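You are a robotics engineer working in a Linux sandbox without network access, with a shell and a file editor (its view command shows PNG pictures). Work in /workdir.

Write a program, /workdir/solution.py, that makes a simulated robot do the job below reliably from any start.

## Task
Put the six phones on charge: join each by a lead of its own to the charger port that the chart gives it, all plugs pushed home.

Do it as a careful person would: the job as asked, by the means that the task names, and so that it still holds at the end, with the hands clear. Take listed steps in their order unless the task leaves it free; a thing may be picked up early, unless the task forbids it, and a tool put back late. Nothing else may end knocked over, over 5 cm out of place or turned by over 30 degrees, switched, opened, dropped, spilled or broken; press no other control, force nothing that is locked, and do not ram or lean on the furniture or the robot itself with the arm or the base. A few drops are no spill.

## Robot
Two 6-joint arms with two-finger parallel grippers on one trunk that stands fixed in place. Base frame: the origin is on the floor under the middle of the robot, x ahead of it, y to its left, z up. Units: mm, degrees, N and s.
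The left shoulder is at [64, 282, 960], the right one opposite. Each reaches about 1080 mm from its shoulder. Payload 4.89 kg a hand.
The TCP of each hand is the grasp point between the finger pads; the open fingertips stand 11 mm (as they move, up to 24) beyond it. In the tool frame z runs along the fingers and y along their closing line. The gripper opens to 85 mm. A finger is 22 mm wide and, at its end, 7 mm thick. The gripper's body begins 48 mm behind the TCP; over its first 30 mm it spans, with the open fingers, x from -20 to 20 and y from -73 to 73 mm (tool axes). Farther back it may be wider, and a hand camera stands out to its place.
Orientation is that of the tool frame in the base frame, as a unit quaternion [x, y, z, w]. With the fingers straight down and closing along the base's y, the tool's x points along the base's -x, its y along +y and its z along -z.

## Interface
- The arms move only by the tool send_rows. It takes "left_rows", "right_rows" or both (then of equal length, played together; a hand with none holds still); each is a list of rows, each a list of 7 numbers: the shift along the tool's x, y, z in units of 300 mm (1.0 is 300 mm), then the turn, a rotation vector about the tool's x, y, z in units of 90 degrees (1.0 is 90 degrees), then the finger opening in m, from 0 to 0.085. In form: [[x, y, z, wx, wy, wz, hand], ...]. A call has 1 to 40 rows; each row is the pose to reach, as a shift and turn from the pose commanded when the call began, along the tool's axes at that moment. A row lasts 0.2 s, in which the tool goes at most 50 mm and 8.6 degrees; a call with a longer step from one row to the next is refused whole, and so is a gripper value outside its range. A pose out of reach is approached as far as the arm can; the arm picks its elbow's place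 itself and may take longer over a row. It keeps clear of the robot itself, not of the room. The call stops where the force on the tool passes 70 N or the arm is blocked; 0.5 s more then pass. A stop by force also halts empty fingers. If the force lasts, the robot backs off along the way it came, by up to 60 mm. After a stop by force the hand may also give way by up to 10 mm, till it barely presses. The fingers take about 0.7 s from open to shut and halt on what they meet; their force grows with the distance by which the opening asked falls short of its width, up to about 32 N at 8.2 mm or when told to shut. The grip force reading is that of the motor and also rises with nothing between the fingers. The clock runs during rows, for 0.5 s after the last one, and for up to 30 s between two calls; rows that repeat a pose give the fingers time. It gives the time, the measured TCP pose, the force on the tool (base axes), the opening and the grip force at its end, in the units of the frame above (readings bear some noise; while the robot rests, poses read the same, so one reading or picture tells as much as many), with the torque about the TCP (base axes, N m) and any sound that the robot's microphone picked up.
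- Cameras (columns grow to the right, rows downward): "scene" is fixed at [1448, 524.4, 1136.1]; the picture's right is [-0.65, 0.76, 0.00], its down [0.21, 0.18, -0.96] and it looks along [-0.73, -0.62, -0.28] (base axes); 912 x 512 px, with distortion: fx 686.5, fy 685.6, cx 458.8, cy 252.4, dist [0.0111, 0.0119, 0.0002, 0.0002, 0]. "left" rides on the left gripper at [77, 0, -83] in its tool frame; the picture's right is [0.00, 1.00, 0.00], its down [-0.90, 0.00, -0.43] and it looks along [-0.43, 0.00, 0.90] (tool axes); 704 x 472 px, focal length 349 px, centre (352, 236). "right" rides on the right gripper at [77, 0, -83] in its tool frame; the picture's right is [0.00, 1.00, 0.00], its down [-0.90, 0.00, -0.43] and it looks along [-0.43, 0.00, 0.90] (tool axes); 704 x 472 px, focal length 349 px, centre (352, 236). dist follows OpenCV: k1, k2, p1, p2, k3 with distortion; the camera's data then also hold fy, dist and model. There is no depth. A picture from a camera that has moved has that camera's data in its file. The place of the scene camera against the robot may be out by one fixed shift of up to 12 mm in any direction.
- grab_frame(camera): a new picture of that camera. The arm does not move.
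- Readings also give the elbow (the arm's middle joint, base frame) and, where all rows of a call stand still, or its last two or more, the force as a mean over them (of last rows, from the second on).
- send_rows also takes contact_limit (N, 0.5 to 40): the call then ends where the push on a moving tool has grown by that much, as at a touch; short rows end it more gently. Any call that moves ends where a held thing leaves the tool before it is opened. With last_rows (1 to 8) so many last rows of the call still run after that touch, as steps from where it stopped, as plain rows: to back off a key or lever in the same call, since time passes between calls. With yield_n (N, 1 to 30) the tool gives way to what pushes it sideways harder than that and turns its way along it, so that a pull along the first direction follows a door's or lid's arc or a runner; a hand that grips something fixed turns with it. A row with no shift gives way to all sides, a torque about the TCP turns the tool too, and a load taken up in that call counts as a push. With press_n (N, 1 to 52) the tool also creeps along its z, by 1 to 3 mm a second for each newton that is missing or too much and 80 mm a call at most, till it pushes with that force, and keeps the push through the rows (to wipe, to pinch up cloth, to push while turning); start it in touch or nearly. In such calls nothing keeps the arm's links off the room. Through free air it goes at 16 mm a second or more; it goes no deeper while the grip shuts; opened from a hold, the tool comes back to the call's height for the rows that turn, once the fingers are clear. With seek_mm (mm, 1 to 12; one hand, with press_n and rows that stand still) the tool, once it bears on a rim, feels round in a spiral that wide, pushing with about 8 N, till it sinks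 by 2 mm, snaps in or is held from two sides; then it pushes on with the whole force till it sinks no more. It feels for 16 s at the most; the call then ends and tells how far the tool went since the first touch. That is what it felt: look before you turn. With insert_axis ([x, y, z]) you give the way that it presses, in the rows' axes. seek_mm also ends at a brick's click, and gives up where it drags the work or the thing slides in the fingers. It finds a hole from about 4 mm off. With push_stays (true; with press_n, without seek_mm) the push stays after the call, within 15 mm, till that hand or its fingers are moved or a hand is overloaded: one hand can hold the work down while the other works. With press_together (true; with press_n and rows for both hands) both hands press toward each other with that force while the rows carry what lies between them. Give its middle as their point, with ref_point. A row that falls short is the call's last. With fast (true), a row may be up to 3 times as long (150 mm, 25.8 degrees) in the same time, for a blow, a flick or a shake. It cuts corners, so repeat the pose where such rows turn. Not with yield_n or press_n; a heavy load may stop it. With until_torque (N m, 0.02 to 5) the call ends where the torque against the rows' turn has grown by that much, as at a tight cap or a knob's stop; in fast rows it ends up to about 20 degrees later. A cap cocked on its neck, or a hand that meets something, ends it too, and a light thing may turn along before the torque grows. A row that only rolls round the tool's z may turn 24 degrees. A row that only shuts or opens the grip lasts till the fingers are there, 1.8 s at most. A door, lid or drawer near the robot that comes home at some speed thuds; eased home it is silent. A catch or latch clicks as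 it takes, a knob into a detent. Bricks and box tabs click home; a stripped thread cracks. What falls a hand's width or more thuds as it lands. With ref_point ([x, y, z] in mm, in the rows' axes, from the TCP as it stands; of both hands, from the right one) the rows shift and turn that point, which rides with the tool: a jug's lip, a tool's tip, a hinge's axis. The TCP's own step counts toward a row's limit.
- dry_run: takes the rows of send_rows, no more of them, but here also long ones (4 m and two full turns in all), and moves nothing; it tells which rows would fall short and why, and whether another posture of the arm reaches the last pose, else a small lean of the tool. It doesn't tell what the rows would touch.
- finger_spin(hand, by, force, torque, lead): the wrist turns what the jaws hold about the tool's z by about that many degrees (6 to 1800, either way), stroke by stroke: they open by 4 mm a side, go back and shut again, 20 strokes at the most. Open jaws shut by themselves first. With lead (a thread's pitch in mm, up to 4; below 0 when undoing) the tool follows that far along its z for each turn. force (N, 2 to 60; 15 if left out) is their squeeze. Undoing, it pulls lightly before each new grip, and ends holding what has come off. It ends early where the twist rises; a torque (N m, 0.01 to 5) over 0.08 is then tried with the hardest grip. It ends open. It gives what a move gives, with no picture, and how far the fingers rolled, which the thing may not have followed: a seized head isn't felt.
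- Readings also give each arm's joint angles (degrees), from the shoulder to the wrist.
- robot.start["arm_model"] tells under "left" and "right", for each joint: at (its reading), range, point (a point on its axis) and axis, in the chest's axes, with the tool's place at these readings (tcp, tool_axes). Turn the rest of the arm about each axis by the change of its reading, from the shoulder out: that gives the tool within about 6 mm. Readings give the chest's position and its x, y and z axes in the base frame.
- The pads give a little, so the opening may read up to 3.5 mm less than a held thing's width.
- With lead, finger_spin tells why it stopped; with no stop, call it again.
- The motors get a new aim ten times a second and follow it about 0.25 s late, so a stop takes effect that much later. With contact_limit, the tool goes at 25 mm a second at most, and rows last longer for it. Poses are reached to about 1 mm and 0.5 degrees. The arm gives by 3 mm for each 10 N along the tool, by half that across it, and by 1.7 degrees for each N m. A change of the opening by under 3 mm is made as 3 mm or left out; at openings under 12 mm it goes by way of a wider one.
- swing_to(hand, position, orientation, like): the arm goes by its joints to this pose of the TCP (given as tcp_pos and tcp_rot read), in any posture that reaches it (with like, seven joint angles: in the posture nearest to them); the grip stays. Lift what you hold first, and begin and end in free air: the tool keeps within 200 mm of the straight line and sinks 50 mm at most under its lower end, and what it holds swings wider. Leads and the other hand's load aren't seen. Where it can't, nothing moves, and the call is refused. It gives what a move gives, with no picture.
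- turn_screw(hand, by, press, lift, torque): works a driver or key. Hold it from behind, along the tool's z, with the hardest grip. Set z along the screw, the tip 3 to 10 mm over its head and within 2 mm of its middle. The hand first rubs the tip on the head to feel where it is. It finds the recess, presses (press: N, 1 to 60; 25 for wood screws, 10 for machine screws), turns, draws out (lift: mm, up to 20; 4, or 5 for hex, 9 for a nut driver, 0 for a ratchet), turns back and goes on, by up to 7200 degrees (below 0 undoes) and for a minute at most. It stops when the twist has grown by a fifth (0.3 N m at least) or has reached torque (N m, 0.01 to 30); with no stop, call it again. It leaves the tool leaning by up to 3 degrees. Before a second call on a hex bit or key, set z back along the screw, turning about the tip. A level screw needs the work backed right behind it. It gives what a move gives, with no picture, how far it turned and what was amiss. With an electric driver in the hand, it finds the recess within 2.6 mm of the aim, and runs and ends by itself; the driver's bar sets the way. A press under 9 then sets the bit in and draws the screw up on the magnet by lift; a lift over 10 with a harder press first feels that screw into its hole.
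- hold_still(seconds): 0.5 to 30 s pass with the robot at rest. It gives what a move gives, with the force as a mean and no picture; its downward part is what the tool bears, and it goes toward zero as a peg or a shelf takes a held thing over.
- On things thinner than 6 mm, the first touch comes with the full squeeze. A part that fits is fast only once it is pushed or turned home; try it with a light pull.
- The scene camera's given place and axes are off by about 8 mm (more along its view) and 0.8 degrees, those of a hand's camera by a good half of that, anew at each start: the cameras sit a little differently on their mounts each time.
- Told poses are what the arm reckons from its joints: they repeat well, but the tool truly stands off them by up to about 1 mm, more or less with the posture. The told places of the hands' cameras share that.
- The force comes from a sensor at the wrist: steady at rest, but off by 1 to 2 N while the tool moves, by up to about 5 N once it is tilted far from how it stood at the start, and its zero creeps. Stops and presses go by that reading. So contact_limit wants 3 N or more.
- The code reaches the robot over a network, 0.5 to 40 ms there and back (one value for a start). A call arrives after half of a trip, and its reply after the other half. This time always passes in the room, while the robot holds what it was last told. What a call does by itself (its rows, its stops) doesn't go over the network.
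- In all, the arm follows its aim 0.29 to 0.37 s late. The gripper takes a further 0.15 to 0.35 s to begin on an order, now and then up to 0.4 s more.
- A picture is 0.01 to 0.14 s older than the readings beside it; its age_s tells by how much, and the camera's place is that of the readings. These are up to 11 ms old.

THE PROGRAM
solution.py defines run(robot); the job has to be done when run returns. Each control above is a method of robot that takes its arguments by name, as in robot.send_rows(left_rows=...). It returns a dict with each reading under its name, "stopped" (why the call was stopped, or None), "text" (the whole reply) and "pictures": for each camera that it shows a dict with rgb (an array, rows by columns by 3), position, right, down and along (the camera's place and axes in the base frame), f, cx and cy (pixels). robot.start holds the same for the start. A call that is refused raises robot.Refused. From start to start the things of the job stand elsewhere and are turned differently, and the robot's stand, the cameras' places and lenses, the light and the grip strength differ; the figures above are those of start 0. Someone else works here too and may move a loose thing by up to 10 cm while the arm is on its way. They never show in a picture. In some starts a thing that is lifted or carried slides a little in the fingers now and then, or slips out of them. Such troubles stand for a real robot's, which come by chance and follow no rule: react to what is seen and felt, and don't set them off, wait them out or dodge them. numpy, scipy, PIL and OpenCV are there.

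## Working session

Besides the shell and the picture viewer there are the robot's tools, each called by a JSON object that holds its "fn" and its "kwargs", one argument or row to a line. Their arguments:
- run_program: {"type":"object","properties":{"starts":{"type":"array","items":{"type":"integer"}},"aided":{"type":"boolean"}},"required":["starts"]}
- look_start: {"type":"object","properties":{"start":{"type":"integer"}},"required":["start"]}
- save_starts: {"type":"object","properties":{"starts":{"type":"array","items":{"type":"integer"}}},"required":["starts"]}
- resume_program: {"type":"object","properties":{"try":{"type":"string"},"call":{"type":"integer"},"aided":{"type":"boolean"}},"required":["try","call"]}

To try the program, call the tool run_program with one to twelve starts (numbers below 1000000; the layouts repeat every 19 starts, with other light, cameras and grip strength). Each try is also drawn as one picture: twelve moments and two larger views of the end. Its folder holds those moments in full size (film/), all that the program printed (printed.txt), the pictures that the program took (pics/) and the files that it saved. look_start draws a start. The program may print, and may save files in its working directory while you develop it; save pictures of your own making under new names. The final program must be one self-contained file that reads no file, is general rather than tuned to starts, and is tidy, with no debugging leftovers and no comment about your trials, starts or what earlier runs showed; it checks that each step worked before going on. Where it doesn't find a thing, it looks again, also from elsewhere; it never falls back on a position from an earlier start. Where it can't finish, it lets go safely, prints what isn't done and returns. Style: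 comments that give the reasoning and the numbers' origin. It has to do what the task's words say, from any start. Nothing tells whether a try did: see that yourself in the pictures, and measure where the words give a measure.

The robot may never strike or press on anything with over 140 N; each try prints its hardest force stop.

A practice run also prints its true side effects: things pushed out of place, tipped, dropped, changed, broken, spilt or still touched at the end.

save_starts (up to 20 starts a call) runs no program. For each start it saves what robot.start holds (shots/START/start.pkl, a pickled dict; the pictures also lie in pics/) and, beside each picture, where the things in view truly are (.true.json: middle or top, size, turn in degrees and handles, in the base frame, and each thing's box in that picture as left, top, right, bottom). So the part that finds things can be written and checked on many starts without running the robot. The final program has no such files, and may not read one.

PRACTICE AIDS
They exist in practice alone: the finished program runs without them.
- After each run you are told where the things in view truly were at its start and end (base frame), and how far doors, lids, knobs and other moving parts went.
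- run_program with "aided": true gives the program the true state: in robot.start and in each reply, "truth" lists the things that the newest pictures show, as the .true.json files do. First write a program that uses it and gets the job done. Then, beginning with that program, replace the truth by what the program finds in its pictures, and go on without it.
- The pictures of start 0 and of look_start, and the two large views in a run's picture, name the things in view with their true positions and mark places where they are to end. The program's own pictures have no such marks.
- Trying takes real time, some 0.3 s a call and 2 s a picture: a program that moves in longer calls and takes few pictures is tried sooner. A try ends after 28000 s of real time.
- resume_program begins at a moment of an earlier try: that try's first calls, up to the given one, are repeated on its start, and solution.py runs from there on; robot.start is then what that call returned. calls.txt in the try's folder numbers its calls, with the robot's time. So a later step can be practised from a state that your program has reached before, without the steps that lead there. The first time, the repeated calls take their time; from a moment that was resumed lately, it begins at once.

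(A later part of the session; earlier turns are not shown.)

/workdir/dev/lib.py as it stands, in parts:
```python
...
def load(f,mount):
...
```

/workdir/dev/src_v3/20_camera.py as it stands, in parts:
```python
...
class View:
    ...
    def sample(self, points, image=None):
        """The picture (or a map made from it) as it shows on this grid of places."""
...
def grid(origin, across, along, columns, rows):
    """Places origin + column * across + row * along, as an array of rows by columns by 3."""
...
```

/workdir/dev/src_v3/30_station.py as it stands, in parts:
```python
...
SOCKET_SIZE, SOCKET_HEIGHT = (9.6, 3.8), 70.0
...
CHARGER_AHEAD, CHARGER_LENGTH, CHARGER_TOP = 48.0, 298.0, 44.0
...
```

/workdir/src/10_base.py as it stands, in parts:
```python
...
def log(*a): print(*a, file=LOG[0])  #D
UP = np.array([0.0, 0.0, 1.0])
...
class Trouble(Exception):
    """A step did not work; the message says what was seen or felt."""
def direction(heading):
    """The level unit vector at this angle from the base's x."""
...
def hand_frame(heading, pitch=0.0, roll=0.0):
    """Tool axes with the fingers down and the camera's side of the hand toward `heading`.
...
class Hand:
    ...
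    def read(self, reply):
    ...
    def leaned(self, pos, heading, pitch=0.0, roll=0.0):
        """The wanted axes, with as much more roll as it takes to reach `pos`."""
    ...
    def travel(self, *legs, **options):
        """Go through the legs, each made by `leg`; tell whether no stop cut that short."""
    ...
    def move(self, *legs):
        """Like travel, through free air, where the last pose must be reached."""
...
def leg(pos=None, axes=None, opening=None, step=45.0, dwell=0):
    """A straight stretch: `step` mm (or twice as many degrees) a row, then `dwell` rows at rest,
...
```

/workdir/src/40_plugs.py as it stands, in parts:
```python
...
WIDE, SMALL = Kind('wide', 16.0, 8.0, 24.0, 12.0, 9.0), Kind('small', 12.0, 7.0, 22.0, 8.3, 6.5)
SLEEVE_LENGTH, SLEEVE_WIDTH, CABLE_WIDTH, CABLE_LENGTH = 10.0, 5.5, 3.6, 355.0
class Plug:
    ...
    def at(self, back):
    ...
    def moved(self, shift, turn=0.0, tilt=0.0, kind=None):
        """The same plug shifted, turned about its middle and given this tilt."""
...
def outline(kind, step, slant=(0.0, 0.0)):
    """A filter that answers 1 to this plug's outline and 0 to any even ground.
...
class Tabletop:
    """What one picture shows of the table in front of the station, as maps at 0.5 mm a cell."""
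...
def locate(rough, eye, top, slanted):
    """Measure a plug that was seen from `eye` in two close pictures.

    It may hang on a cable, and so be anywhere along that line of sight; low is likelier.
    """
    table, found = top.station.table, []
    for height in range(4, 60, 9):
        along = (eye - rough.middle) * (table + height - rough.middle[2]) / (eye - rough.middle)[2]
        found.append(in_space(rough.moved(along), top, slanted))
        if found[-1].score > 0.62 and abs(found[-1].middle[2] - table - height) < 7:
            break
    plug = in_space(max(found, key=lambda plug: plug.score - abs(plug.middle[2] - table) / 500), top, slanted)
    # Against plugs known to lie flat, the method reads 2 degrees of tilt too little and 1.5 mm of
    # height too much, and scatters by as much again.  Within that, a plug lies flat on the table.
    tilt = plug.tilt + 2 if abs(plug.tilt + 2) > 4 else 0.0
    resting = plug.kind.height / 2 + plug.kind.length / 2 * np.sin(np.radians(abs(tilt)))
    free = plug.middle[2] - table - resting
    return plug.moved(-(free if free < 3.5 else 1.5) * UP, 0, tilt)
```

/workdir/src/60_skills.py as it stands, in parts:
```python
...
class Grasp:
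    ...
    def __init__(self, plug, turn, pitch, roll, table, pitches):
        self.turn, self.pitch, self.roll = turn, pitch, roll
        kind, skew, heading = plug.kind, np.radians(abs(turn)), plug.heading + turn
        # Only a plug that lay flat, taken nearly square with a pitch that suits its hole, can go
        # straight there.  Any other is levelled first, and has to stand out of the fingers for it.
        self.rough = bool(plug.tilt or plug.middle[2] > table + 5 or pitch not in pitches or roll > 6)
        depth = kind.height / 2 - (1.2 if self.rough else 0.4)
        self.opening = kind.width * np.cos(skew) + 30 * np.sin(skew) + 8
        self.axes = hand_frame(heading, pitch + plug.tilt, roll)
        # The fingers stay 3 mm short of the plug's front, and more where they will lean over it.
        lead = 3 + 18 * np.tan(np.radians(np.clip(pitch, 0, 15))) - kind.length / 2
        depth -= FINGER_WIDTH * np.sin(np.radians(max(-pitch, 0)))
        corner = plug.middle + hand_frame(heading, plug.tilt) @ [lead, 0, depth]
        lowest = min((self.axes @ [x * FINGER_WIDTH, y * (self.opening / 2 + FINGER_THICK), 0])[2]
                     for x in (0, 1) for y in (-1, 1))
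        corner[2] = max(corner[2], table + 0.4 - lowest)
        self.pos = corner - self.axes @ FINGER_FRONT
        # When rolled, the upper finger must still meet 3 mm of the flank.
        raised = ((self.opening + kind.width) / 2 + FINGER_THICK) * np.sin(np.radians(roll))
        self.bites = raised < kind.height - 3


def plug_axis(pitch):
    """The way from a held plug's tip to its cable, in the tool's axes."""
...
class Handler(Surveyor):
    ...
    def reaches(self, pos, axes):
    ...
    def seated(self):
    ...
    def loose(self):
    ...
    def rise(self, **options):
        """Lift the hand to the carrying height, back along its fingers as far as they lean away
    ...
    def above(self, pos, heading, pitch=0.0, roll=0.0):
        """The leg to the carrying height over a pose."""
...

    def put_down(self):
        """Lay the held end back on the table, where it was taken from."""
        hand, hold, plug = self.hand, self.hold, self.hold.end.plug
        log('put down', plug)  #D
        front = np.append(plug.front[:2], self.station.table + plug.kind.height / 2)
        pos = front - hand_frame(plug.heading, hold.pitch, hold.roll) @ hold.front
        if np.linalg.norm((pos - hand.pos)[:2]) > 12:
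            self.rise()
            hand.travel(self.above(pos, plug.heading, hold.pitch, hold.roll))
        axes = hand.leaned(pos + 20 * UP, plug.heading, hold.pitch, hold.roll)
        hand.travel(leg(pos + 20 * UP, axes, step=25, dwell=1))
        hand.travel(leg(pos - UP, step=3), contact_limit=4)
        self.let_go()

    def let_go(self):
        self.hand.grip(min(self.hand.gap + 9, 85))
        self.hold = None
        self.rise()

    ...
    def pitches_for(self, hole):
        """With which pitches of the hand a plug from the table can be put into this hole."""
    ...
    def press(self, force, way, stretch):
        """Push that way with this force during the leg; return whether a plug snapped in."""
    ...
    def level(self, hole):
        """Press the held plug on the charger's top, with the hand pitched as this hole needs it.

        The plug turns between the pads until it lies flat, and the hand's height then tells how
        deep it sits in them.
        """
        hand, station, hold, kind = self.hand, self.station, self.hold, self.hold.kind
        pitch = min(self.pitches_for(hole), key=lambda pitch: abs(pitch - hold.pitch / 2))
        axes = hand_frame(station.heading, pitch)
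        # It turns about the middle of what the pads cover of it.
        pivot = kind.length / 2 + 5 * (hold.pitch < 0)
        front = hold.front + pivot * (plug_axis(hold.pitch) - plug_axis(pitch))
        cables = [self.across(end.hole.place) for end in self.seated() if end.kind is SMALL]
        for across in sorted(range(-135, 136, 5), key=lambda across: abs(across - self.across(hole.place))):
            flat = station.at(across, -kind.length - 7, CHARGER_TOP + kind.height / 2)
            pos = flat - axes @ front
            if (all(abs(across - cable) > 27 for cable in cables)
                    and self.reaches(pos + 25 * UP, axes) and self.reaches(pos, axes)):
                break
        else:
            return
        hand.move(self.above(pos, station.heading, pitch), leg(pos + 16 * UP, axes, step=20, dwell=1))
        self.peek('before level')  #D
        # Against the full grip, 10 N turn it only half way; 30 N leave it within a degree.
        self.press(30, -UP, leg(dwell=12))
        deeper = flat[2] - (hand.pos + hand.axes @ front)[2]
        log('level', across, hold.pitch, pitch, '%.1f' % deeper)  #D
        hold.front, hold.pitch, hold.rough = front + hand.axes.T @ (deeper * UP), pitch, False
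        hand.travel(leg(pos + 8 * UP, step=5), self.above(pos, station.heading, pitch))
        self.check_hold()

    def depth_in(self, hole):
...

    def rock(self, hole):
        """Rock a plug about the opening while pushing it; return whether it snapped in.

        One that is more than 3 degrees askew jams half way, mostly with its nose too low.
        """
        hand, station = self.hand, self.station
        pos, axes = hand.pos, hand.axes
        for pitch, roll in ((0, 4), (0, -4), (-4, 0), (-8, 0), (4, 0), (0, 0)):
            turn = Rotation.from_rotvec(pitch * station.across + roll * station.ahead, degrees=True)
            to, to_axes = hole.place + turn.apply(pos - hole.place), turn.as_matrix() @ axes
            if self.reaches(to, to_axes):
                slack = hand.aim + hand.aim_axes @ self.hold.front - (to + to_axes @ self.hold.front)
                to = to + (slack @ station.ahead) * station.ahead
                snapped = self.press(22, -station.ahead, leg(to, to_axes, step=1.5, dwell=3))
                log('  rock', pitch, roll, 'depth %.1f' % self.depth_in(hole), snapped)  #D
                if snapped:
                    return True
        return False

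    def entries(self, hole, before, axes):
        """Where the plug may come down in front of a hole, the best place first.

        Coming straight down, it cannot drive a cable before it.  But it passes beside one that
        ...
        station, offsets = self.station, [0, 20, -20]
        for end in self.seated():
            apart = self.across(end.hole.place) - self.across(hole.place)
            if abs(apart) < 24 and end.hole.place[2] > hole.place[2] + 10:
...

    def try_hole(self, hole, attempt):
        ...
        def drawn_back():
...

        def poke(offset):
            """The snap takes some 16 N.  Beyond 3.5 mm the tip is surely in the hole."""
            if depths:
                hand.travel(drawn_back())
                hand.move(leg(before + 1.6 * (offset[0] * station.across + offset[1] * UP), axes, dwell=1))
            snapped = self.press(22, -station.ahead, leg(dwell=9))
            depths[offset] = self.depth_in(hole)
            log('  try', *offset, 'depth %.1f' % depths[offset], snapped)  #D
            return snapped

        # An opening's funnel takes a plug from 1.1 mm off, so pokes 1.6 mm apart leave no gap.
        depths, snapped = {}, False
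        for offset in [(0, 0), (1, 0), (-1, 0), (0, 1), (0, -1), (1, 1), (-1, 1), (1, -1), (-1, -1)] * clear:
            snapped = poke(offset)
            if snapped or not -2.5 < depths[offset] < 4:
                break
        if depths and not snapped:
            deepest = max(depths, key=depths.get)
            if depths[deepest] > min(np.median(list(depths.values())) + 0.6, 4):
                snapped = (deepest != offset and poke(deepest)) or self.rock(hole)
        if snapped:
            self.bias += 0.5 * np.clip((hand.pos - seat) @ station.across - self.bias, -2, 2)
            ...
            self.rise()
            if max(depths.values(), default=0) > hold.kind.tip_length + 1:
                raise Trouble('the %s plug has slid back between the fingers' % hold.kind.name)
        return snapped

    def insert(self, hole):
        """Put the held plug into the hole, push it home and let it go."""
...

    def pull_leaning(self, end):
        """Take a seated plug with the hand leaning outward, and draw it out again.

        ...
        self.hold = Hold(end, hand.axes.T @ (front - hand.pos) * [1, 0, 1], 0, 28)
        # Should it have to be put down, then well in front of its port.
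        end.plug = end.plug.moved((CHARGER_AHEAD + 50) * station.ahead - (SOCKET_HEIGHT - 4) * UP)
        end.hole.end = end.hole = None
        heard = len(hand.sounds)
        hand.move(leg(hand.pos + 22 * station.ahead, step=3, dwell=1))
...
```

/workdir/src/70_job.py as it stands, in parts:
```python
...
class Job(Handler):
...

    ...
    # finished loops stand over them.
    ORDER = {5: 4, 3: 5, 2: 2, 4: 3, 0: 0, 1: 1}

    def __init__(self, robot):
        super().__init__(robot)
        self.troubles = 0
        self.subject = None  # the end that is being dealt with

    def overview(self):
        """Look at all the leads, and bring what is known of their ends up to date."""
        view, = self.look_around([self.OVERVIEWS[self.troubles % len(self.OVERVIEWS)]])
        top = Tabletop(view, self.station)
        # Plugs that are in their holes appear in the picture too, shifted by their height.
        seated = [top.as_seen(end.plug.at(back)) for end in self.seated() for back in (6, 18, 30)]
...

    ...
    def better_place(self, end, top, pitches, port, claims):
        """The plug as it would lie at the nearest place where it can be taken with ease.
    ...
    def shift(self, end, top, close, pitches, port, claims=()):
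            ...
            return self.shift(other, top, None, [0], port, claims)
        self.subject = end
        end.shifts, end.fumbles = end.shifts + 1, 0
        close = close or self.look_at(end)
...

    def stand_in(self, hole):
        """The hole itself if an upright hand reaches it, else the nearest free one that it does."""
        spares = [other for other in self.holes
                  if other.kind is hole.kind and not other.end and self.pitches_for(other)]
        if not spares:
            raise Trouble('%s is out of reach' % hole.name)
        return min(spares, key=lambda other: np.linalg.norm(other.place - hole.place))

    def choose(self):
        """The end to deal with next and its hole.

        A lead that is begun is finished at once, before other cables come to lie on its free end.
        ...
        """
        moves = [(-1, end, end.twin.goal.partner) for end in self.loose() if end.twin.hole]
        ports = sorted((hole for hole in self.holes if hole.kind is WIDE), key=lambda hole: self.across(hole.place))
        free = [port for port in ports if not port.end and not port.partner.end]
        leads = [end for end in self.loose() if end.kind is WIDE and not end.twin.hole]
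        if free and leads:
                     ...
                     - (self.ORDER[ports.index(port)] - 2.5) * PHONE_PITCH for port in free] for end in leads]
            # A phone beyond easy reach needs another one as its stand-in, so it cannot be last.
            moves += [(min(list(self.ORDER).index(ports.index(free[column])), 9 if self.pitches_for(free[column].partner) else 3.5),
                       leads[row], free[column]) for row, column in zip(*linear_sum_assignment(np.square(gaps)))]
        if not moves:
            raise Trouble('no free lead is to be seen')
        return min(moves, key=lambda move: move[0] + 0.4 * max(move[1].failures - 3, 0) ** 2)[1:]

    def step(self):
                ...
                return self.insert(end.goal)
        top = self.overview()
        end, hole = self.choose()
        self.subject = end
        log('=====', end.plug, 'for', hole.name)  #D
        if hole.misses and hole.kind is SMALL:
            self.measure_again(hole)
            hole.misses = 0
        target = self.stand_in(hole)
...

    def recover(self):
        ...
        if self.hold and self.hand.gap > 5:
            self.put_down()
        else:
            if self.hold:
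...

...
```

View /workdir/tmp/m.png

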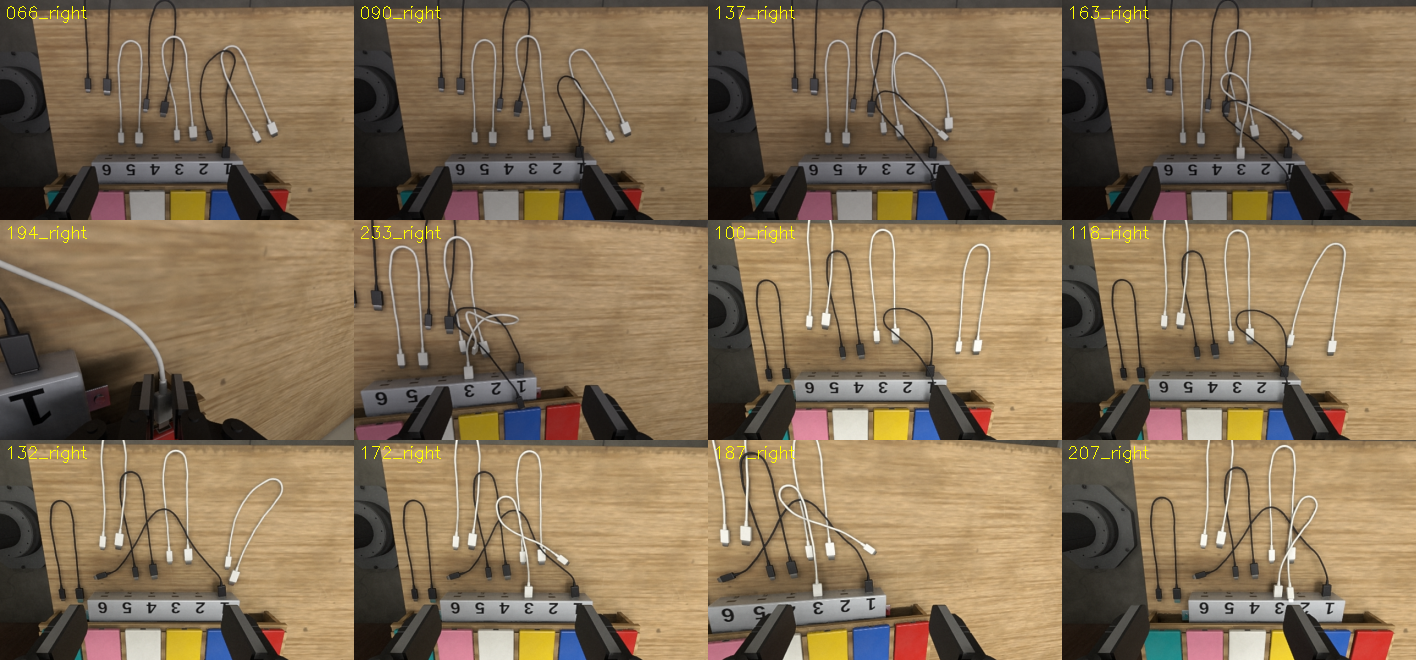

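```bash
cd /workdir && grep -h -A3 "in hand" runs/027_start{0,2,5,10}/log.txt | grep -E "in hand|try 0 0" | grep -v "before level" | cut -c1-90 | paste - - | awk '{$1="";$2="";print}' | head -50; sed -n '/-- state 155/,/-- state 195/p' runs/027_start0/log.txt | cut -c1-130 | head -32
```

```text
  [-0.3 -0. -0.3] 91.0 90 [762.0, 771.0] try 0 0 depth 3.3 False
  [ 0.6 0.8 -0.2] 90.0 90 [806.0, 812.0] try 0 0 depth 7.1 True
  [-0.3 -0.5 -0.1] 90.0 90 [762.0, 770.0] try 0 0 depth 9.4 True
  [ 0. 0.6 -0.5] 90.0 90 [805.0, 811.0] try 0 0 depth 7.2 True
  [-0.8 0.1 -0.6] 87.0 94 [805.0, 814.0] try 0 0 depth 0.3 False
  failed [-0.5 5.5 -0.6] 82.0 94 [803.0, 819.0] in hand [-0.5 -0.2 1.4] 90.0 90 [761.0, 771.0]
  0 depth 2.6 False in hand [-0. -2.9 0.9] 90.0 90 [805.0, 812.0]
  0 depth 4.7 True in hand [ 0.4 -0.2 0.9] 90.0 91 [761.0, 770.0]
  0 depth 9.3 True in hand [-0.5 -1.6 0.8] 90.0 90 [805.0, 812.0]
  0 depth 5.9 True in hand [-0.2 -0.8 1. ] 90.0 90 [805.0, 812.0]
  0 depth 6.1 True in hand [-0.6 -0. 0.7] 90.0 90 [762.0, 770.0]
  0 depth 9.8 True in hand [-0.5 -0.5 0.1] 90.0 90 [806.0, 813.0]
  0 depth 7.4 True in hand [0.1 0. 1. ] 90.0 91 [762.0, 770.0]
  0 depth 10.0 True in hand [ 0.2 -0.5 0.8] 90.0 91 [806.0, 813.0]
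  0 depth 7.2 True in hand [-0.2 -0.6 0.4] 90.0 90 [761.0, 769.0]
  0 depth 8.8 True in hand [ 0.1 -0.3 1. ] 90.0 90 [805.0, 812.0]
  0 depth 7.3 True in hand [ 0.2 -1.4 1. ] 90.0 90 [762.0, 770.0]
  0 depth 6.8 True in hand [ 0.1 -0.1 1.4] 90.0 90 [805.0, 812.0]
  0 depth 5.9 True in hand [-0.3 -1.2 1.7] 92.0 89 [761.0, 772.0]
  0 depth 2.7 False in hand failed [-0.4 1.2 0.9] 89.0 85 [762.0, 773.0]
  [0.3 1. 1.3] 89.0 87 [761.0, 771.0] try 0 0 depth 4.4 False
  failed [0. 1.2 1.3] 89.0 87 [762.0, 772.0] in hand [0.2 1.2 1. ] 89.0 88 [761.0, 771.0]
  0 depth 4.4 False in hand failed [0.2 1.2 1.6] 89.0 88 [762.0, 771.0]
  [-0.4 -0.3 0.9] 93.0 89 [761.0, 771.0] try 0 0 depth 3.2 False
  failed [-0.3 1.7 0.9] 90.0 85 [762.0, 773.0] in hand [0.3 1.7 0.8] 89.0 86 [761.0, 771.0]
  0 depth 4.6 False in hand failed [0.1 1.4 1.5] 89.0 87 [762.0, 772.0]
  [0.1 1.6 1.2] 89.0 88 [761.0, 771.0] try 0 0 depth 4.5 False
  failed [0. 1.3 1.8] 90.0 88 [762.0, 771.0] in hand [ 0. -0.7 0.9] 94.0 90 [761.0, 771.0]
  0 depth 2.8 False in hand failed [0.3 0.6 0.9] 88.0 87 [762.0, 772.0]
  [0.1 1. 0.6] 87.0 89 [761.0, 771.0] try 0 0 depth 5.6 False
  failed [-0. 1.4 0.6] 90.0 82 [762.0, 774.0] in hand [0.6 1.4 0.1] 89.0 85 [760.0, 771.0]
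  0 depth 5.7 False in hand failed [0.1 0.6 0.3] 90.0 89 [762.0, 771.0]
  [-0.2 -1.4 0.8] 91.0 90 [762.0, 771.0] try 0 0 depth 1.9 False
  [ 0.2 -0.1 0.3] 89.0 90 [805.0, 812.0] try 0 0 depth 6.1 True
  [-0.4 0.4 0.3] 90.0 90 [806.0, 812.0] try 0 0 depth 6.4 True
  [-0.1 0.6 1.2] 90.0 90 [762.0, 770.0] try 0 0 depth 9.4 True
  [ 0. -0.1 1.2] 89.0 89 [806.0, 813.0] try 0 0 depth 6.2 True
  [ 0.6 -1.5 0.7] 90.0 90 [762.0, 770.0] try 0 0 depth 7.6 True
  [0.4 0.3 1.2] 89.0 90 [805.0, 812.0] try 0 0 depth 6.8 True
  [ 0.7 -1.1 1.4] 90.0 88 [762.0, 771.0] try 0 0 depth 7.9 True
  [-0.5 -0.3 1. ] 90.0 89 [805.0, 812.0] try 0 0 depth 5.8 True
  [-0.1 -0.5 1.2] 90.0 90 [761.0, 770.0] try 0 0 depth 3.2 False
  [-0.4 -0.4 0.9] 90.0 90 [805.0, 812.0] try 0 0 depth 0.7 False
  [ 0. -0.6 1.5] 90.0 90 [762.0, 771.0] try 0 0 depth 5.4 False
  [-0.4 -6. 12.3] 90.0 155 [806.0, 834.0] try 0 0 depth 10.3 False
  failed [-0.6 -5.2 12.3] 90.0 155 [810.0, 838.0]
-- state 155
    r 7 aim [ 808.  -106.6  856.8] at [ 808.5 -106.6  856.6] F [0.2 0.8 0.7] gap 23.9 t 290.2  
    r 10 aim [ 826.8 -106.6  821.5] at [ 826.7 -105.8  820.8] F [0.2 1.  0.7] gap 23.9 t 292.9  
    r 1 aim [ 826.7 -105.8  820.8] at [ 826.9 -105.7  821. ] F [1.2 1.1 1.5] gap 13.7 t 294.2  
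    r 9 aim [826.9 -83.7 821. ] at [826.9 -84.3 820.8] F [-0.1  0.3  0.7] gap 13.7 t 296.8  ['heard: pop']
insert phone 6 in the rack [ 983.5 -105.7  821. ] -0.16105416161606778 [-0.  3.  0.]
    r 7 aim [983.3 -92.2 841. ] at [983.  -92.9 841.4] F [0.3 0.8 1. ] gap 13.1 t 298.9  
    r 8 aim [983.3 -95.2 821. ] at [983.4 -95.4 821.6] F [0.1 0.7 0. ] gap 13.1 t 301.4  
  picture 162
   in hand  [-0.8  0.1 -0.6] 87.0 94 [805.0, 814.0]
    r 10 aim [983.4 -95.3 821.2] at [982.2 -99.8 822.3] F [ 2.9 22.1 -0.6] gap 13.7 t 304.1  
  try 0 0 depth 0.3 False
    r 4 aim [982.2 -95.2 822.3] at [983.5 -94.9 821.7] F [0.1 0.8 0.5] gap 13.1 t 305.6  
    r 2 aim [984.9 -95.2 821. ] at [984.7 -95.1 821. ] F [-0.1  0.6  0.4] gap 13.1 t 306.8  
    r 10 aim [984.9 -95.2 821. ] at [ 983.7 -102.   820.9] F [ 1.3 23.6 -0.7] gap 13.1 t 309.5  
  try 1 0 depth 2.5 False
    r 4 aim [983.7 -95.2 820.9] at [984.8 -95.  820.6] F [0.1 0.6 0.6] gap 13.1 t 311.0  
    r 2 aim [981.7 -95.2 821. ] at [982.2 -95.6 821.6] F [0.5 0.8 0.6] gap 13.1 t 312.1  
    r 10 aim [981.9 -95.3 821.2] at [ 980.6 -100.   821.3] F [ 1.7 20.6 -0.2] gap 13.1 t 314.8  
  try -1 0 depth 0.5 False
    r 4 aim [980.6 -95.2 821.3] at [982.6 -96.3 820.8] F [0.4 0.8 0.6] gap 13.1 t 316.3  
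    r 2 aim [983.3 -95.2 822.6] at [982.7 -94.6 822.4] F [0.4 0.7 0.4] gap 13.1 t 317.4  
    r 10 aim [983.1 -95.  822.5] at [ 981.7 -100.2  822.9] F [ 2.7 21.8 -0.1] gap 13.7 t 320.1  
  try 0 1 depth 0.7 False
    r 4 aim [981.7 -95.2 822.9] at [982.8 -95.4 822.3] F [0.2 0.2 0.9] gap 13.7 t 321.6  
    r 2 aim [983.3 -95.2 819.4] at [984.3 -95.8 819.2] F [0.3 0.5 0.9] gap 13.7 t 322.8  
    r 10 aim [984.3 -95.8 819.2] at [ 983.2 -102.1  820.4] F [ 3.4 22.   0.5] gap 13.1 t 325.5  
  try 0 -1 depth 2.6 False
    r 4 aim [983.2 -95.2 820.4] at [984.1 -95.8 819.1] F [0.3 0.5 1.1] gap 13.1 t 327.0  
    r 2 aim [984.9 -95.2 822.6] at [985.1 -95.2 823. ] F [0.3 0.4 0.5] gap 13.1 t 328.1  
    r 10 aim [985.  -95.2 822.7] at [ 983.8 -105.3  824.1] F [ 2.  22.5  0.8] gap 6.5 t 330.8  
  try 1 1 depth 5.8 False
```

```bash
cd /workdir && sed -n '/-- state 225/,/-- state 238/p' runs/027_start5/log.txt | cut -c1-150 | tail -16;  sed -n '/-- state 140/,/-- state 153/p' runs/027_start10/log.txt | cut -c1-150 | tail -14; sed -n '/-- state 83/,/-- state 96/p' runs/027_start2/log.txt | cut -c1-150 | tail -14
```

```text
  picture 229
    r 4 aim [889.5   2.1 870.1] at [889.4   1.9 869.2] F [-1.1  0.1 -0.8] gap 85.0 t 398.3  
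  picture 231
close sw(915,3,118 q0.69)
   truth small white plug [ 1.1 -2.2  0.6] 118.0 tilt 1
take sw(915,3,118 q0.69) 0 0 8
    r 8 aim [892.5  -5.7 809.2] at [893.2  -5.9 809.7] F [-1.2  0.  -0.3] gap 0.0 t 400.8  
    r 14 aim [911.    4.1 774.6] at [910.4   4.1 774.5] F [-0.9 -0.1 -0.3] gap 0.0 t 404.2  
  entry -16 [-0.6  0.  -0.1]
    r 1 aim [910.8   4.1 774.5] at [910.4   4.1 774.5] F [-1.1  0.  -0.5] gap 19.9 t 405.5  
    r 5 aim [911.    4.1 766.1] at [911.3   3.9 767.7] F [-0.9  0.2  2.8] gap 19.9 t 407.1  
    r 1 aim [911.3   3.9 767.7] at [911.3   3.9 769.5] F [-2.3 -0.7  6. ] gap 0.0 t 408.8  
TROUBLE the fingers closed to 0.0 mm on the small plug
    r 1 aim [911.3   3.9 769.5] at [911.3   3.7 769.4] F [-0.7  0.  -0.3] gap 10.1 t 410.4  
    r 5 aim [900.2   3.7 855.7] at [900.5   4.1 851.8] F [-0.9 -0.2 -1.2] gap 10.1 t 412.1  
-- state 238
  picture 146
close sw(887,-5,143 q0.70 z744.2 t9.0)
   truth small white plug [0.4 0.7 0.3] 144.0 tilt 6
take sw(887,-5,143 q0.70 z744.2 t9.0) -5 0 6
    r 8 aim [870.6 -35.9 810.1] at [870.8 -36.2 809.7] F [ 0.1  0.  -0.5] gap 0.0 t 262.9  
    r 15 aim [885.6  -7.1 775.8] at [885.   -8.2 775.6] F [-0.3 -0.6 -0.5] gap 0.0 t 266.5  
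  entry -28 [-0.6 -1.1 -0.2]
    r 1 aim [885.   -8.2 775.6] at [885.   -8.2 775.7] F [-0.5 -0.4 -0.7] gap 22.7 t 267.8  
    r 5 aim [885.6  -7.1 767.3] at [886.1  -6.4 767.4] F [ 0.1 -0.7 -0.8] gap 22.7 t 269.4  
    r 1 aim [885.8  -6.9 767.3] at [886.1  -6.4 767.3] F [ 0.1 -0.8 -0.8] gap 0.0 t 270.6  
TROUBLE the fingers closed to 0.0 mm on the small plug
    r 1 aim [885.9  -6.8 767.3] at [886.1  -6.4 767.4] F [ 0.4 -0.8 -0.9] gap 10.1 t 271.9  
    r 6 aim [886.1  -6.4 855.8] at [886.   -5.8 855.8] F [-0.6 -0.1 -1.3] gap 10.1 t 273.7  
-- state 153
  picture 89
close ww(1017,-58,83 q0.73 z746.3 t0.0)
   truth wide white plug [ 0.9 -1.6 -2.3] 83.0 tilt 0
take ww(1017,-58,83 q0.73 z746.3 t0.0) -20 30 8
    r 10 aim [976.6 -73.8 809.7] at [975.9 -74.  809.6] F [-0.5  0.   2.1] gap 0.0 t 148.0  
    r 15 aim [1010.1  -62.6  779.7] at [1009.8  -62.8  779.8] F [-1.3  0.1  1.5] gap 0.0 t 151.6  
  entry -22 [-0.3 -0.2  0.1]
    r 1 aim [1010.   -62.6  779.7] at [1009.8  -62.8  779.8] F [-1.5  0.4  1.1] gap 32.8 t 153.0  
    r 5 aim [1010.1  -62.6  770.2] at [1010.3  -62.3  770.7] F [-0.3  0.5  1.3] gap 32.8 t 154.6  
    r 1 aim [1010.2  -62.5  770.3] at [1010.2  -62.1  771.4] F [-1.   0.3  1.2] gap 0.0 t 156.0 stopped in row 1 (right hand): the held thing left the
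TROUBLE the fingers closed to 0.0 mm on the wide plug
    r 1 aim [1010.2  -62.1  771.4] at [1010.3  -62.1  771.3] F [-0.6  0.1  1.1] gap 10.0 t 157.2  
    r 5 aim [977.3 -62.1 856. ] at [977.6 -62.6 855.5] F [-0.2 -0.1  1.3] gap 10.0 t 158.8  
-- state 96
```

```bash
cd /workdir
python - <<'E'
def sub(f,a,b):
    s=open(f).read(); assert s.count(a)==1,(f,a,s.count(a)); open(f,'w').write(s.replace(a,b))
def between(f,a,b,new):
    s=open(f).read(); i=s.index(a); j=s.index(b,i); open(f,'w').write(s[:i]+new+s[j:])
B,P,K,J='src/10_base.py','src/40_plugs.py','src/60_skills.py','src/70_job.py'
sub(P,"free < 3.5 else","free < 5 else")
sub(K,"or roll > 6)","or roll > 2)")
between(K,"    def put_down(self):","    def let_go(self):",'''    def put_down(self, laid):
        """Lay the held plug on the table like this one."""
        hand, hold = self.hand, self.hold
        log('put down', laid)  #D
        pos = laid.front - hand_frame(laid.heading, hold.pitch, hold.roll) @ hold.front
        self.rise()
        hand.travel(self.above(pos, laid.heading, hold.pitch, hold.roll),
                    leg(pos + 20 * UP, hand.leaned(pos + 20 * UP, laid.heading, hold.pitch, hold.roll),
                        step=25, dwell=1))
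        hand.travel(leg(pos - UP, step=3), contact_limit=4)
        hold.end.plug = laid
        self.let_go()

''')
between(K,"        pitch = min(self.pitches_for(hole), key=lambda pitch: abs(pitch - hold.pitch / 2))","        hand.move(self.above(pos, station.heading, pitch), leg(pos + 16",'''        cables = [self.across(end.hole.place) for end in self.seated() if end.kind is SMALL]
        choices = itertools.product(self.pitches_for(hole), range(-135, 136, 5))
        for pitch, across in sorted(choices, key=lambda choice: (
                8 * abs(choice[0] - hold.pitch / 2) + abs(choice[1] - self.across(hole.place)))):
            axes = hand_frame(station.heading, pitch)
            # It turns about the middle of what the pads cover of it.
            pivot = kind.length / 2 + 5 * (hold.pitch < 0)
            front = hold.front + pivot * (plug_axis(hold.pitch) - plug_axis(pitch))
            flat = station.at(across, -kind.length - 7, CHARGER_TOP + kind.height / 2)
            pos = flat - axes @ front
            if (all(abs(across - cable) > 27 for cable in cables)
                    and self.reaches(pos + 25 * UP, axes) and self.reaches(pos, axes)):
                break
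        else:
            return
''')
between(K,"    def rock(self, hole):","    def entries(self",'''    def rock(self, hole):
        """Push a plug that has found the opening, and rock it; return whether it snapped in.

        The snap takes some 16 N, and a plug that is more than 3 degrees askew jams half way.  One
        from the table mostly has its nose too low, one from a socket too high.
        """
        hand, station = self.hand, self.station
        pos, axes, nose = hand.pos, hand.axes, 1 if self.hold.roll else -1
        for pitch, roll in ((0, 0), (4, 0), (0, 4), (0, -4), (8, 0), (-4, 0), (-8, 0), (0, 0)):
            turn = Rotation.from_rotvec(nose * pitch * axes[:, 1] + roll * station.ahead, degrees=True)
            to, to_axes = hole.place + turn.apply(pos - hole.place), turn.as_matrix() @ axes
            if self.reaches(to, to_axes):
                slack = hand.aim + hand.aim_axes @ self.hold.front - (to + to_axes @ self.hold.front)
                to = to + (slack @ station.ahead) * station.ahead
                snapped = self.press(22, -station.ahead, leg(to, to_axes, step=1.5, dwell=4))
                log('  rock', pitch, roll, 'depth %.1f' % self.depth_in(hole), snapped)  #D
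                if snapped:
                    return True
        return False

''')
between(K,"        def poke(offset):","        if snapped:\n            self.bias",'''        def poke(offset):
            """Push lightly, so as not to shift the plug in the fingers if it meets the rim."""
            if depths:
                hand.travel(drawn_back())
                hand.move(leg(before + 1.6 * (offset[0] * station.across + offset[1] * UP), axes, dwell=1))
            snapped = self.press(10, -station.ahead, leg(dwell=9))
            depths[offset] = self.depth_in(hole)
            log('  try', *offset, 'depth %.1f' % depths[offset], snapped)  #D
            return snapped or depths[offset] > 3 and self.press(22, -station.ahead, leg(dwell=6))

        # An opening's funnel takes a plug from 1.1 mm off, so pokes 1.6 mm apart leave no gap.
        # The second is well beside the opening, and shows how deep one goes that misses it.
        depths, snapped = {}, False
        for offset in [(0, 0), (-3, 0), (1, 0), (-1, 0), (0, 1), (0, -1), (1, 1), (-1, 1), (1, -1), (-1, -1)] * clear:
            snapped, deepest = poke(offset), max(depths, key=depths.get)
            if not snapped and depths[deepest] > min(depths.values()) + 1.2:
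                snapped = (deepest != offset and poke(deepest)) or self.rock(hole)
                break
            if snapped or abs(depths[offset]) > 6:
                break
''')
sub(K,"""            if max(depths.values(), default=0) > hold.kind.tip_length + 1:
                raise Trouble('the %s plug has slid back between the fingers' % hold.kind.name)
""","""            if min(depths.values(), default=0) > 4:
                raise Trouble('the %s plug has slid back between the fingers' % hold.kind.name)
""")
sub(K,"if snapped or abs(depths[offset]) > 6:","if snapped or depths[offset] < -5:")
sub(K,"""        # Should it have to be put down, then well in front of its port.
        end.plug = end.plug.moved((CHARGER_AHEAD + 50) * station.ahead - (SOCKET_HEIGHT - 4) * UP)
        end.hole.end = end.hole = None
""","""        self.unseat(end)
""")
sub(K,"""    def pull_leaning(self, end):""","""    def unseat(self, end):
        \"\"\"Note that an end has left its hole.  Its cable would lay it some way before the charger.\"\"\"
        front = self.station.at(self.across(end.hole.place), 55, end.kind.height / 2)
        end.plug = end.plug.moved(front - end.plug.front)
        end.hole.end = end.hole = None

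    def pull_leaning(self, end):""")
sub(J,"ORDER = {5: 4, 3: 5, 2: 2,","ORDER = {3: 4, 5: 5, 2: 2,")
between(J,"    def stand_in(self, hole):","    def choose(self):",'''    def stand_in(self, hole):
        """The hole itself if an upright hand reaches it, else a free one near its lead's other end."""
        if self.pitches_for(hole):
            return hole
        spares = [other for other in self.holes
                  if other.kind is hole.kind and not other.end and self.pitches_for(other)]
        if not spares:
            raise Trouble('%s is out of reach' % hole.name)
        return min(spares, key=lambda other: np.linalg.norm(other.place - hole.partner.place))

''')
between(J,"        for end in self.seated():\n            if end.hole is not end.goal:","        self.subject = end\n        log('====='",'''        top = self.overview()
        end, hole = self.choose()
        if end.hole:
            self.subject = end
            self.pull_leaning(end)
            return self.insert(end.goal)
''')
between(J,"        moves = [(-1, end","        ports = sorted(",'''        moves = [(-1, end, end.twin.goal.partner) for end in self.loose() if end.twin.hole]
        # A plug waits in its stand-in until the far lead is done, as its loop would be in the way.
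        moves += [(1.5, end, end.goal) for end in self.seated() if end.hole is not end.goal]
''')
sub(J,"if not port.end and not port.partner.end]","if not port.end and not port.partner.claimed]")
sub(J,"""            # A phone beyond easy reach needs another one as its stand-in, so it cannot be last.
            moves += [(min(list(self.ORDER).index(ports.index(free[column])), 9 if self.pitches_for(free[column].partner) else 3.5),
                       leads[row], free[column]) for row, column in zip(*linear_sum_assignment(np.square(gaps)))]
""","""            # A phone beyond easy reach needs another one as its stand-in, so it cannot be last.
            moves += [(min(list(self.ORDER).index(ports.index(free[column])), 9 if self.pitches_for(free[column].partner) else 3.5),
                       leads[row], free[column]) for row, column in zip(*linear_sum_assignment(np.square(gaps)))]
        moves = [move for move in moves if not move[2].end]
""")
sub(J,"not port.partner.claimed]","not any(end.goal is port.partner for end in self.seated())]")
sub(J,"""        top = Tabletop(view, self.station)
""","""        top = self.top = Tabletop(view, self.station)
""")
sub(J,"""        self.troubles = 0
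""","""        self.troubles = 0
        self.top = None  # the last overview
""")
sub(J,"""            self.put_down()
""","""            self.put_down(self.better_place(self.hold.end, self.top, [0], None, ()))
""")
E
sh dev/build.sh; python - <<'E'
# data for the 'is it still seated' test
exec(open('/workdir/dev/lib.py').read())
sys.path.insert(0,'/workdir/dev'); from p import pic
import pickle
def sits(view,front,kind,white,heading):
    weights,front_row=outline(kind,0.5)
    cols=(np.arange(weights.shape[1]+12)-weights.shape[1]//2-6)*.5; rows=(np.arange(weights.shape[0]+28)-front_row-14)*.5
    w=weights[front_row:front_row+int((kind.length+SLEEVE_LENGTH)/.5)]; 
    w=np.where(w>0,w/w[w>0].sum(),w/-w[w<0].sum()).astype('f4')
    rows=np.arange(-6,w.shape[0]+12)*.5
    best=(-9,)
    for turn in (-12,-6,0,6,12):
        pl=grid(front+2*UP,direction(heading+turn-90),direction(heading+turn),cols,rows)
        rgb=view.sample(pl); t=np.log(rgb[...,2]+6) if white else -np.log(rgb[...,0]+6)
        sc=cv2.matchTemplate(t.astype('f4'),w,cv2.TM_CCORR); _,s,_,(c,r)=cv2.minMaxLoc(sc)
        best=max(best,(s,c*.5-3,r*.5-3,turn))
    return best
for run in ['027_start0','027_start2','027_start5','027_start10']:
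    res={}
    for f in sorted(glob.glob(f'/workdir/runs/{run}/state_*.pkl')):
        D=pickle.load(open(f,'rb'))
        try: v=load(pic(run,D['n']+2),D['mount'])
        except ValueError: continue
        filled={e[3][0]:e[1] for e in D['ends'] if e[3]}
        for i,(name,kind,place,_) in enumerate(D['holes']):
            k=WIDE if kind=='wide' else SMALL
            if i in filled: res.setdefault((kind,filled[i],'in'),[]).append(sits(v,place,k,filled[i],D['station'][1]))
            else:
                for w in (False,True): res.setdefault((kind,w,'out'),[]).append(sits(v,place,k,w,D['station'][1]))
    for k in sorted(res):
        a=np.array(res[k]); print(run[4:],*k,len(a),(np.percentile(a[:,0],[0,10,50,90,100])*10).round(),np.percentile(a[:,2],[5,50,95]) if k[2]=='in' else '')
E
```

```text
start0 small False in 10 [3. 3. 4. 5. 6.] [0.5 3.  4.5]
start0 small False out 62 [1. 1. 1. 3. 6.] 
start0 small True out 62 [-1. -0.  0.  3.  7.] 
start0 wide False in 11 [4. 4. 5. 6. 6.] [-0.2  0.5  2. ]
start0 wide False out 55 [1. 1. 1. 1. 2.] 
start0 wide True in 6 [ 9.  9. 10. 10. 10.] [0.5 1.  1. ]
start0 wide True out 55 [-0. -0.  0.  1.  2.] 
start2 small False in 29 [2. 3. 6. 7. 7.] [0.5 1.5 5. ]
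start2 small False out 75 [1. 1. 1. 5. 8.] 
start2 small True in 16 [ 8.  8.  8. 10. 10.] [-2.  -0.2  4.2]
start2 small True out 75 [-0. -0.  0.  2.  3.] 
start2 wide False in 32 [5. 5. 6. 6. 7.] [-3.   0.5  1. ]
start2 wide False out 69 [1. 1. 1. 1. 1.] 
start2 wide True in 19 [ 9.  9. 10. 10. 11.] [-0.5  0.5  1.5]
start2 wide True out 69 [-0. -0.  0.  0.  1.] 
start5 small False in 23 [6. 6. 7. 7. 8.] [2.5 3.  3.5]
start5 small False out 67 [0. 1. 1. 8. 9.] 
start5 small True in 12 [ 5.  5. 13. 14. 14.] [0.5 2.8 3.5]
start5 small True out 67 [-0. -0.  1.  4.  5.] 
start5 wide False in 26 [5. 5. 6. 6. 6.] [-1.   2.5  2.5]
start5 wide False out 60 [1. 1. 1. 1. 1.] 
start5 wide True in 16 [ 7.  8. 11. 11. 12.] [0.4 0.5 1.5]
start5 wide True out 60 [-0. -0.  0.  0.  0.] 
start10 small False in 11 [1. 1. 3. 4. 5.] [-3.   2.5  6. ]
start10 small False out 67 [1. 1. 1. 2. 8.] 
start10 small True out 67 [-1. -0.  0.  3.  4.] 
start10 wide False in 12 [5. 6. 6. 6. 6.] [-0.5  1.5  2.2]
start10 wide False out 59 [1. 1. 1. 1. 2.] 
start10 wide True in 7 [10. 10. 10. 10. 11.] [-0.3  2.   2.3]
start10 wide True out 59 [-0. -0.  0.  0.  1.] 
```

{"fn": "run_program", "kwargs": {
  "starts": [0,10,4,1],
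  "aided": true
}}

```text
start 0: the program ran to its end; ended at 495 s after 270 calls; force stops 0; side effects: ch lead0 a is still touched; picture: runs/028_start0/film.png
truly, at the start (base frame, mm): white charging lead middle [959.0, 71.0, 743.0]; wide white plug middle [1016.0, -26.0, 744.0], turned -160.0 degrees; small white plug middle [985.0, -38.0, 743.0], turned -156.0 degrees; black charging lead middle [918.0, 75.0, 743.0]; wide black plug middle [933.0, -40.0, 744.0], turned -174.0 degrees; small black plug middle [888.0, -30.0, 743.0], turned 176.0 degrees; white charging lead middle [819.0, 74.0, 743.0]; wide white plug middle [851.0, -33.0, 744.0], turned -174.0 degrees; small white plug middle [817.0, -38.0, 743.0], turned -178.0 degrees; black charging lead middle [786.0, 133.0, 743.0]; wide black plug middle [790.0, 19.0, 745.0], turned 170.0 degrees; small black plug middle [754.0, 27.0, 743.0], turned 171.0 degrees; white charging lead middle [724.0, 67.0, 742.0]; wide white plug middle [737.0, -45.0, 744.0], turned 177.0 degrees; small white plug middle [699.0, -43.0, 743.0], turned 177.0 degrees; black charging lead middle [669.0, 177.0, 741.0]
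truly, at the end (base frame, mm): white charging lead middle [895.0, 41.0, 745.0]; wide white plug middle [885.0, -57.0, 744.0], turned -176.0 degrees; small white plug middle [947.0, -66.0, 743.0], turned -159.0 degrees; black charging lead middle [846.0, 4.0, 765.0]; wide black plug middle [819.0, -71.0, 766.0], turned 180.0 degrees; small black plug middle [833.0, -118.0, 808.0], turned -180.0 degrees; white charging lead middle [818.0, 84.0, 743.0]; wide white plug middle [844.0, -31.0, 744.0], turned -173.0 degrees; small white plug middle [815.0, -21.0, 743.0], turned -173.0 degrees; black charging lead middle [785.0, 134.0, 743.0]; wide black plug middle [790.0, 20.0, 745.0], turned 176.0 degrees; small black plug middle [754.0, 27.0, 743.0], turned 172.0 degrees; white charging lead middle [724.0, 67.0, 742.0]; wide white plug middle [737.0, -45.0, 744.0], turned 177.0 degrees; small white plug middle [699.0, -43.0, 743.0], turned 177.0 degrees; black charging lead middle [669.0, 177.0, 741.0]
ABORT
Not done: ['port 2', 'port 4', 'port 5', 'port 6', 'phone 1 in the rack', 'phone 2 in the rack', 'phone 3 in the rack', 'phone 5 in the rack', 'phone 6 in the rack'] troubles 6 ['heard: pop']

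start 10: the program ran to its end; ended at 1051 s after 540 calls; force stops 0; side effects: none; picture: runs/028_start10/film.png
truly, at the start (base frame, mm): white charging lead middle [993.0, 88.0, 742.0]; wide white plug middle [1015.0, -23.0, 744.0], turned -178.0 degrees; small white plug middle [977.0, -24.0, 743.0], turned -178.0 degrees; black charging lead middle [880.0, 69.0, 742.0]; wide black plug middle [927.0, -34.0, 744.0], turned -165.0 degrees; small black plug middle [890.0, -43.0, 743.0], turned -165.0 degrees; white charging lead middle [818.0, 110.0, 742.0]; wide white plug middle [845.0, 0.0, 744.0], turned -176.0 degrees; small white plug middle [807.0, -2.0, 743.0], turned -176.0 degrees; black charging lead middle [741.0, 76.0, 743.0]; wide black plug middle [775.0, -32.0, 744.0], turned -172.0 degrees; small black plug middle [737.0, -36.0, 743.0], turned -174.0 degrees; white charging lead middle [701.0, 139.0, 742.0]; wide white plug middle [706.0, 30.0, 744.0], turned 170.0 degrees; small white plug middle [673.0, 27.0, 743.0], turned 172.0 degrees; black charging lead middle [596.0, 26.0, 742.0]
truly, at the end (base frame, mm): white charging lead middle [887.0, 0.0, 763.0]; wide white plug middle [915.0, -70.0, 766.0], turned 179.0 degrees; small white plug middle [912.0, -118.0, 809.0], turned -180.0 degrees; black charging lead middle [916.0, -10.0, 769.0]; wide black plug middle [819.0, -70.0, 766.0], turned 180.0 degrees; small black plug middle [990.0, -118.0, 809.0], turned -180.0 degrees; white charging lead middle [793.0, 6.0, 766.0]; wide white plug middle [867.0, -71.0, 766.0], turned 180.0 degrees; small white plug middle [755.0, -118.0, 809.0], turned -180.0 degrees; black charging lead middle [773.0, -75.0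, 807.0]; wide black plug middle [771.0, -70.0, 766.0], turned 180.0 degrees; small black plug middle [834.0, -118.0, 809.0], turned 180.0 degrees; white charging lead middle [754.0, -26.0, 778.0]; wide white plug middle [643.0, -15.0, 744.0], turned 92.0 degrees; small white plug middle [681.0, 38.0, 744.0], turned 68.0 degrees; black charging lead middle [596.0, 26.0, 742.0]
ABORT
Not done: ['port 5', 'port 6', 'phone 1 in the rack', 'phone 2 in the rack'] troubles 0 []

start 4: the program ran to its end; ended at 940 s after 515 calls; force stops 0; side effects: none; picture: runs/028_start4/film.png
truly, at the start (base frame, mm): white charging lead middle [1032.0, -73.0, 742.0]; wide white plug middle [1059.0, -183.0, 744.0], turned -176.0 degrees; small white plug middle [1021.0, -185.0, 743.0], turned -176.0 degrees; black charging lead middle [953.0, 16.0, 742.0]; wide black plug middle [909.0, -88.0, 744.0], turned 147.0 degrees; small black plug middle [877.0, -67.0, 743.0], turned 147.0 degrees; white charging lead middle [805.0, -17.0, 742.0]; wide white plug middle [847.0, -119.0, 744.0], turned -171.0 degrees; small white plug middle [814.0, -132.0, 743.0], turned -172.0 degrees; black charging lead middle [763.0, -13.0, 743.0]; wide black plug middle [767.0, -127.0, 744.0], turned 178.0 degrees; small black plug middle [732.0, -118.0, 743.0], turned 169.0 degrees; white charging lead middle [688.0, -25.0, 742.0]; wide white plug middle [690.0, -138.0, 744.0], turned 172.0 degrees; small white plug middle [653.0, -132.0, 743.0], turned 172.0 degrees; black charging lead middle [563.0, 26.0, 742.0]
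truly, at the end (base frame, mm): white charging lead middle [935.0, -97.0, 769.0]; wide white plug middle [915.0, -171.0, 766.0], turned 180.0 degrees; small white plug middle [912.0, -218.0, 809.0], turned 180.0 degrees; black charging lead middle [879.0, -117.0, 790.0]; wide black plug middle [817.0, -169.0, 767.0], turned -172.0 degrees; small black plug middle [989.0, -218.0, 809.0], turned -179.0 degrees; white charging lead middle [807.0, -95.0, 767.0]; wide white plug middle [867.0, -170.0, 766.0], turned 180.0 degrees; small white plug middle [756.0, -218.0, 809.0], turned 180.0 degrees; black charging lead middle [798.0, -106.0, 759.0]; wide black plug middle [771.0, -170.0, 765.0], turned 180.0 degrees; small black plug middle [835.0, -218.0, 809.0], turned 180.0 degrees; white charging lead middle [641.0, -95.0, 766.0]; wide white plug middle [723.0, -171.0, 766.0], turned -180.0 degrees; small white plug middle [601.0, -218.0, 809.0], turned 180.0 degrees; black charging lead middle [632.0, -107.0, 771.0]
Not done: [] troubles 5 []

start 1: the program ran to its end; ended at 782 s after 442 calls; force stops 0; side effects: none; picture: runs/028_start1/film.png
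truly, at the start (base frame, mm): white charging lead middle [968.0, 90.0, 743.0]; wide white plug middle [1025.0, -8.0, 744.0], turned -162.0 degrees; small white plug middle [982.0, -22.0, 743.0], turned -164.0 degrees; black charging lead middle [977.0, 25.0, 743.0]; wide black plug middle [981.0, -89.0, 744.0], turned 170.0 degrees; small black plug middle [944.0, -81.0, 743.0], turned 179.0 degrees; white charging lead middle [866.0, 73.0, 743.0]; wide white plug middle [854.0, -34.0, 744.0], turned 161.0 degrees; small white plug middle [809.0, -30.0, 743.0], turned 152.0 degrees; black charging lead middle [838.0, 22.0, 742.0]; wide black plug middle [798.0, -77.0, 744.0], turned 147.0 degrees; small black plug middle [761.0, -66.0, 743.0], turned 151.0 degrees; white charging lead middle [689.0, 49.0, 742.0]; wide white plug middle [719.0, -60.0, 744.0], turned -174.0 degrees; small white plug middle [681.0, -63.0, 743.0], turned -174.0 degrees; black charging lead middle [613.0, 19.0, 742.0]
truly, at the end (base frame, mm): white charging lead middle [909.0, -52.0, 779.0]; wide white plug middle [915.0, -121.0, 766.0], turned 180.0 degrees; small white plug middle [912.0, -168.0, 809.0], turned 180.0 degrees; black charging lead middle [902.0, -60.0, 781.0]; wide black plug middle [819.0, -120.0, 767.0], turned -178.0 degrees; small black plug middle [989.0, -168.0, 809.0], turned -180.0 degrees; white charging lead middle [790.0, -46.0, 765.0]; wide white plug middle [867.0, -121.0, 766.0], turned -180.0 degrees; small white plug middle [757.0, -168.0, 809.0], turned 180.0 degrees; black charging lead middle [797.0, -59.0, 770.0]; wide black plug middle [771.0, -120.0, 767.0], turned -179.0 degrees; small black plug middle [833.0, -168.0, 809.0], turned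 -180.0 degrees; white charging lead middle [640.0, -45.0, 766.0]; wide white plug middle [723.0, -121.0, 766.0], turned -180.0 degrees; small white plug middle [599.0, -168.0, 809.0], turned 180.0 degrees; black charging lead middle [624.0, -67.0, 766.0]
Not done: [] troubles 0 []
```

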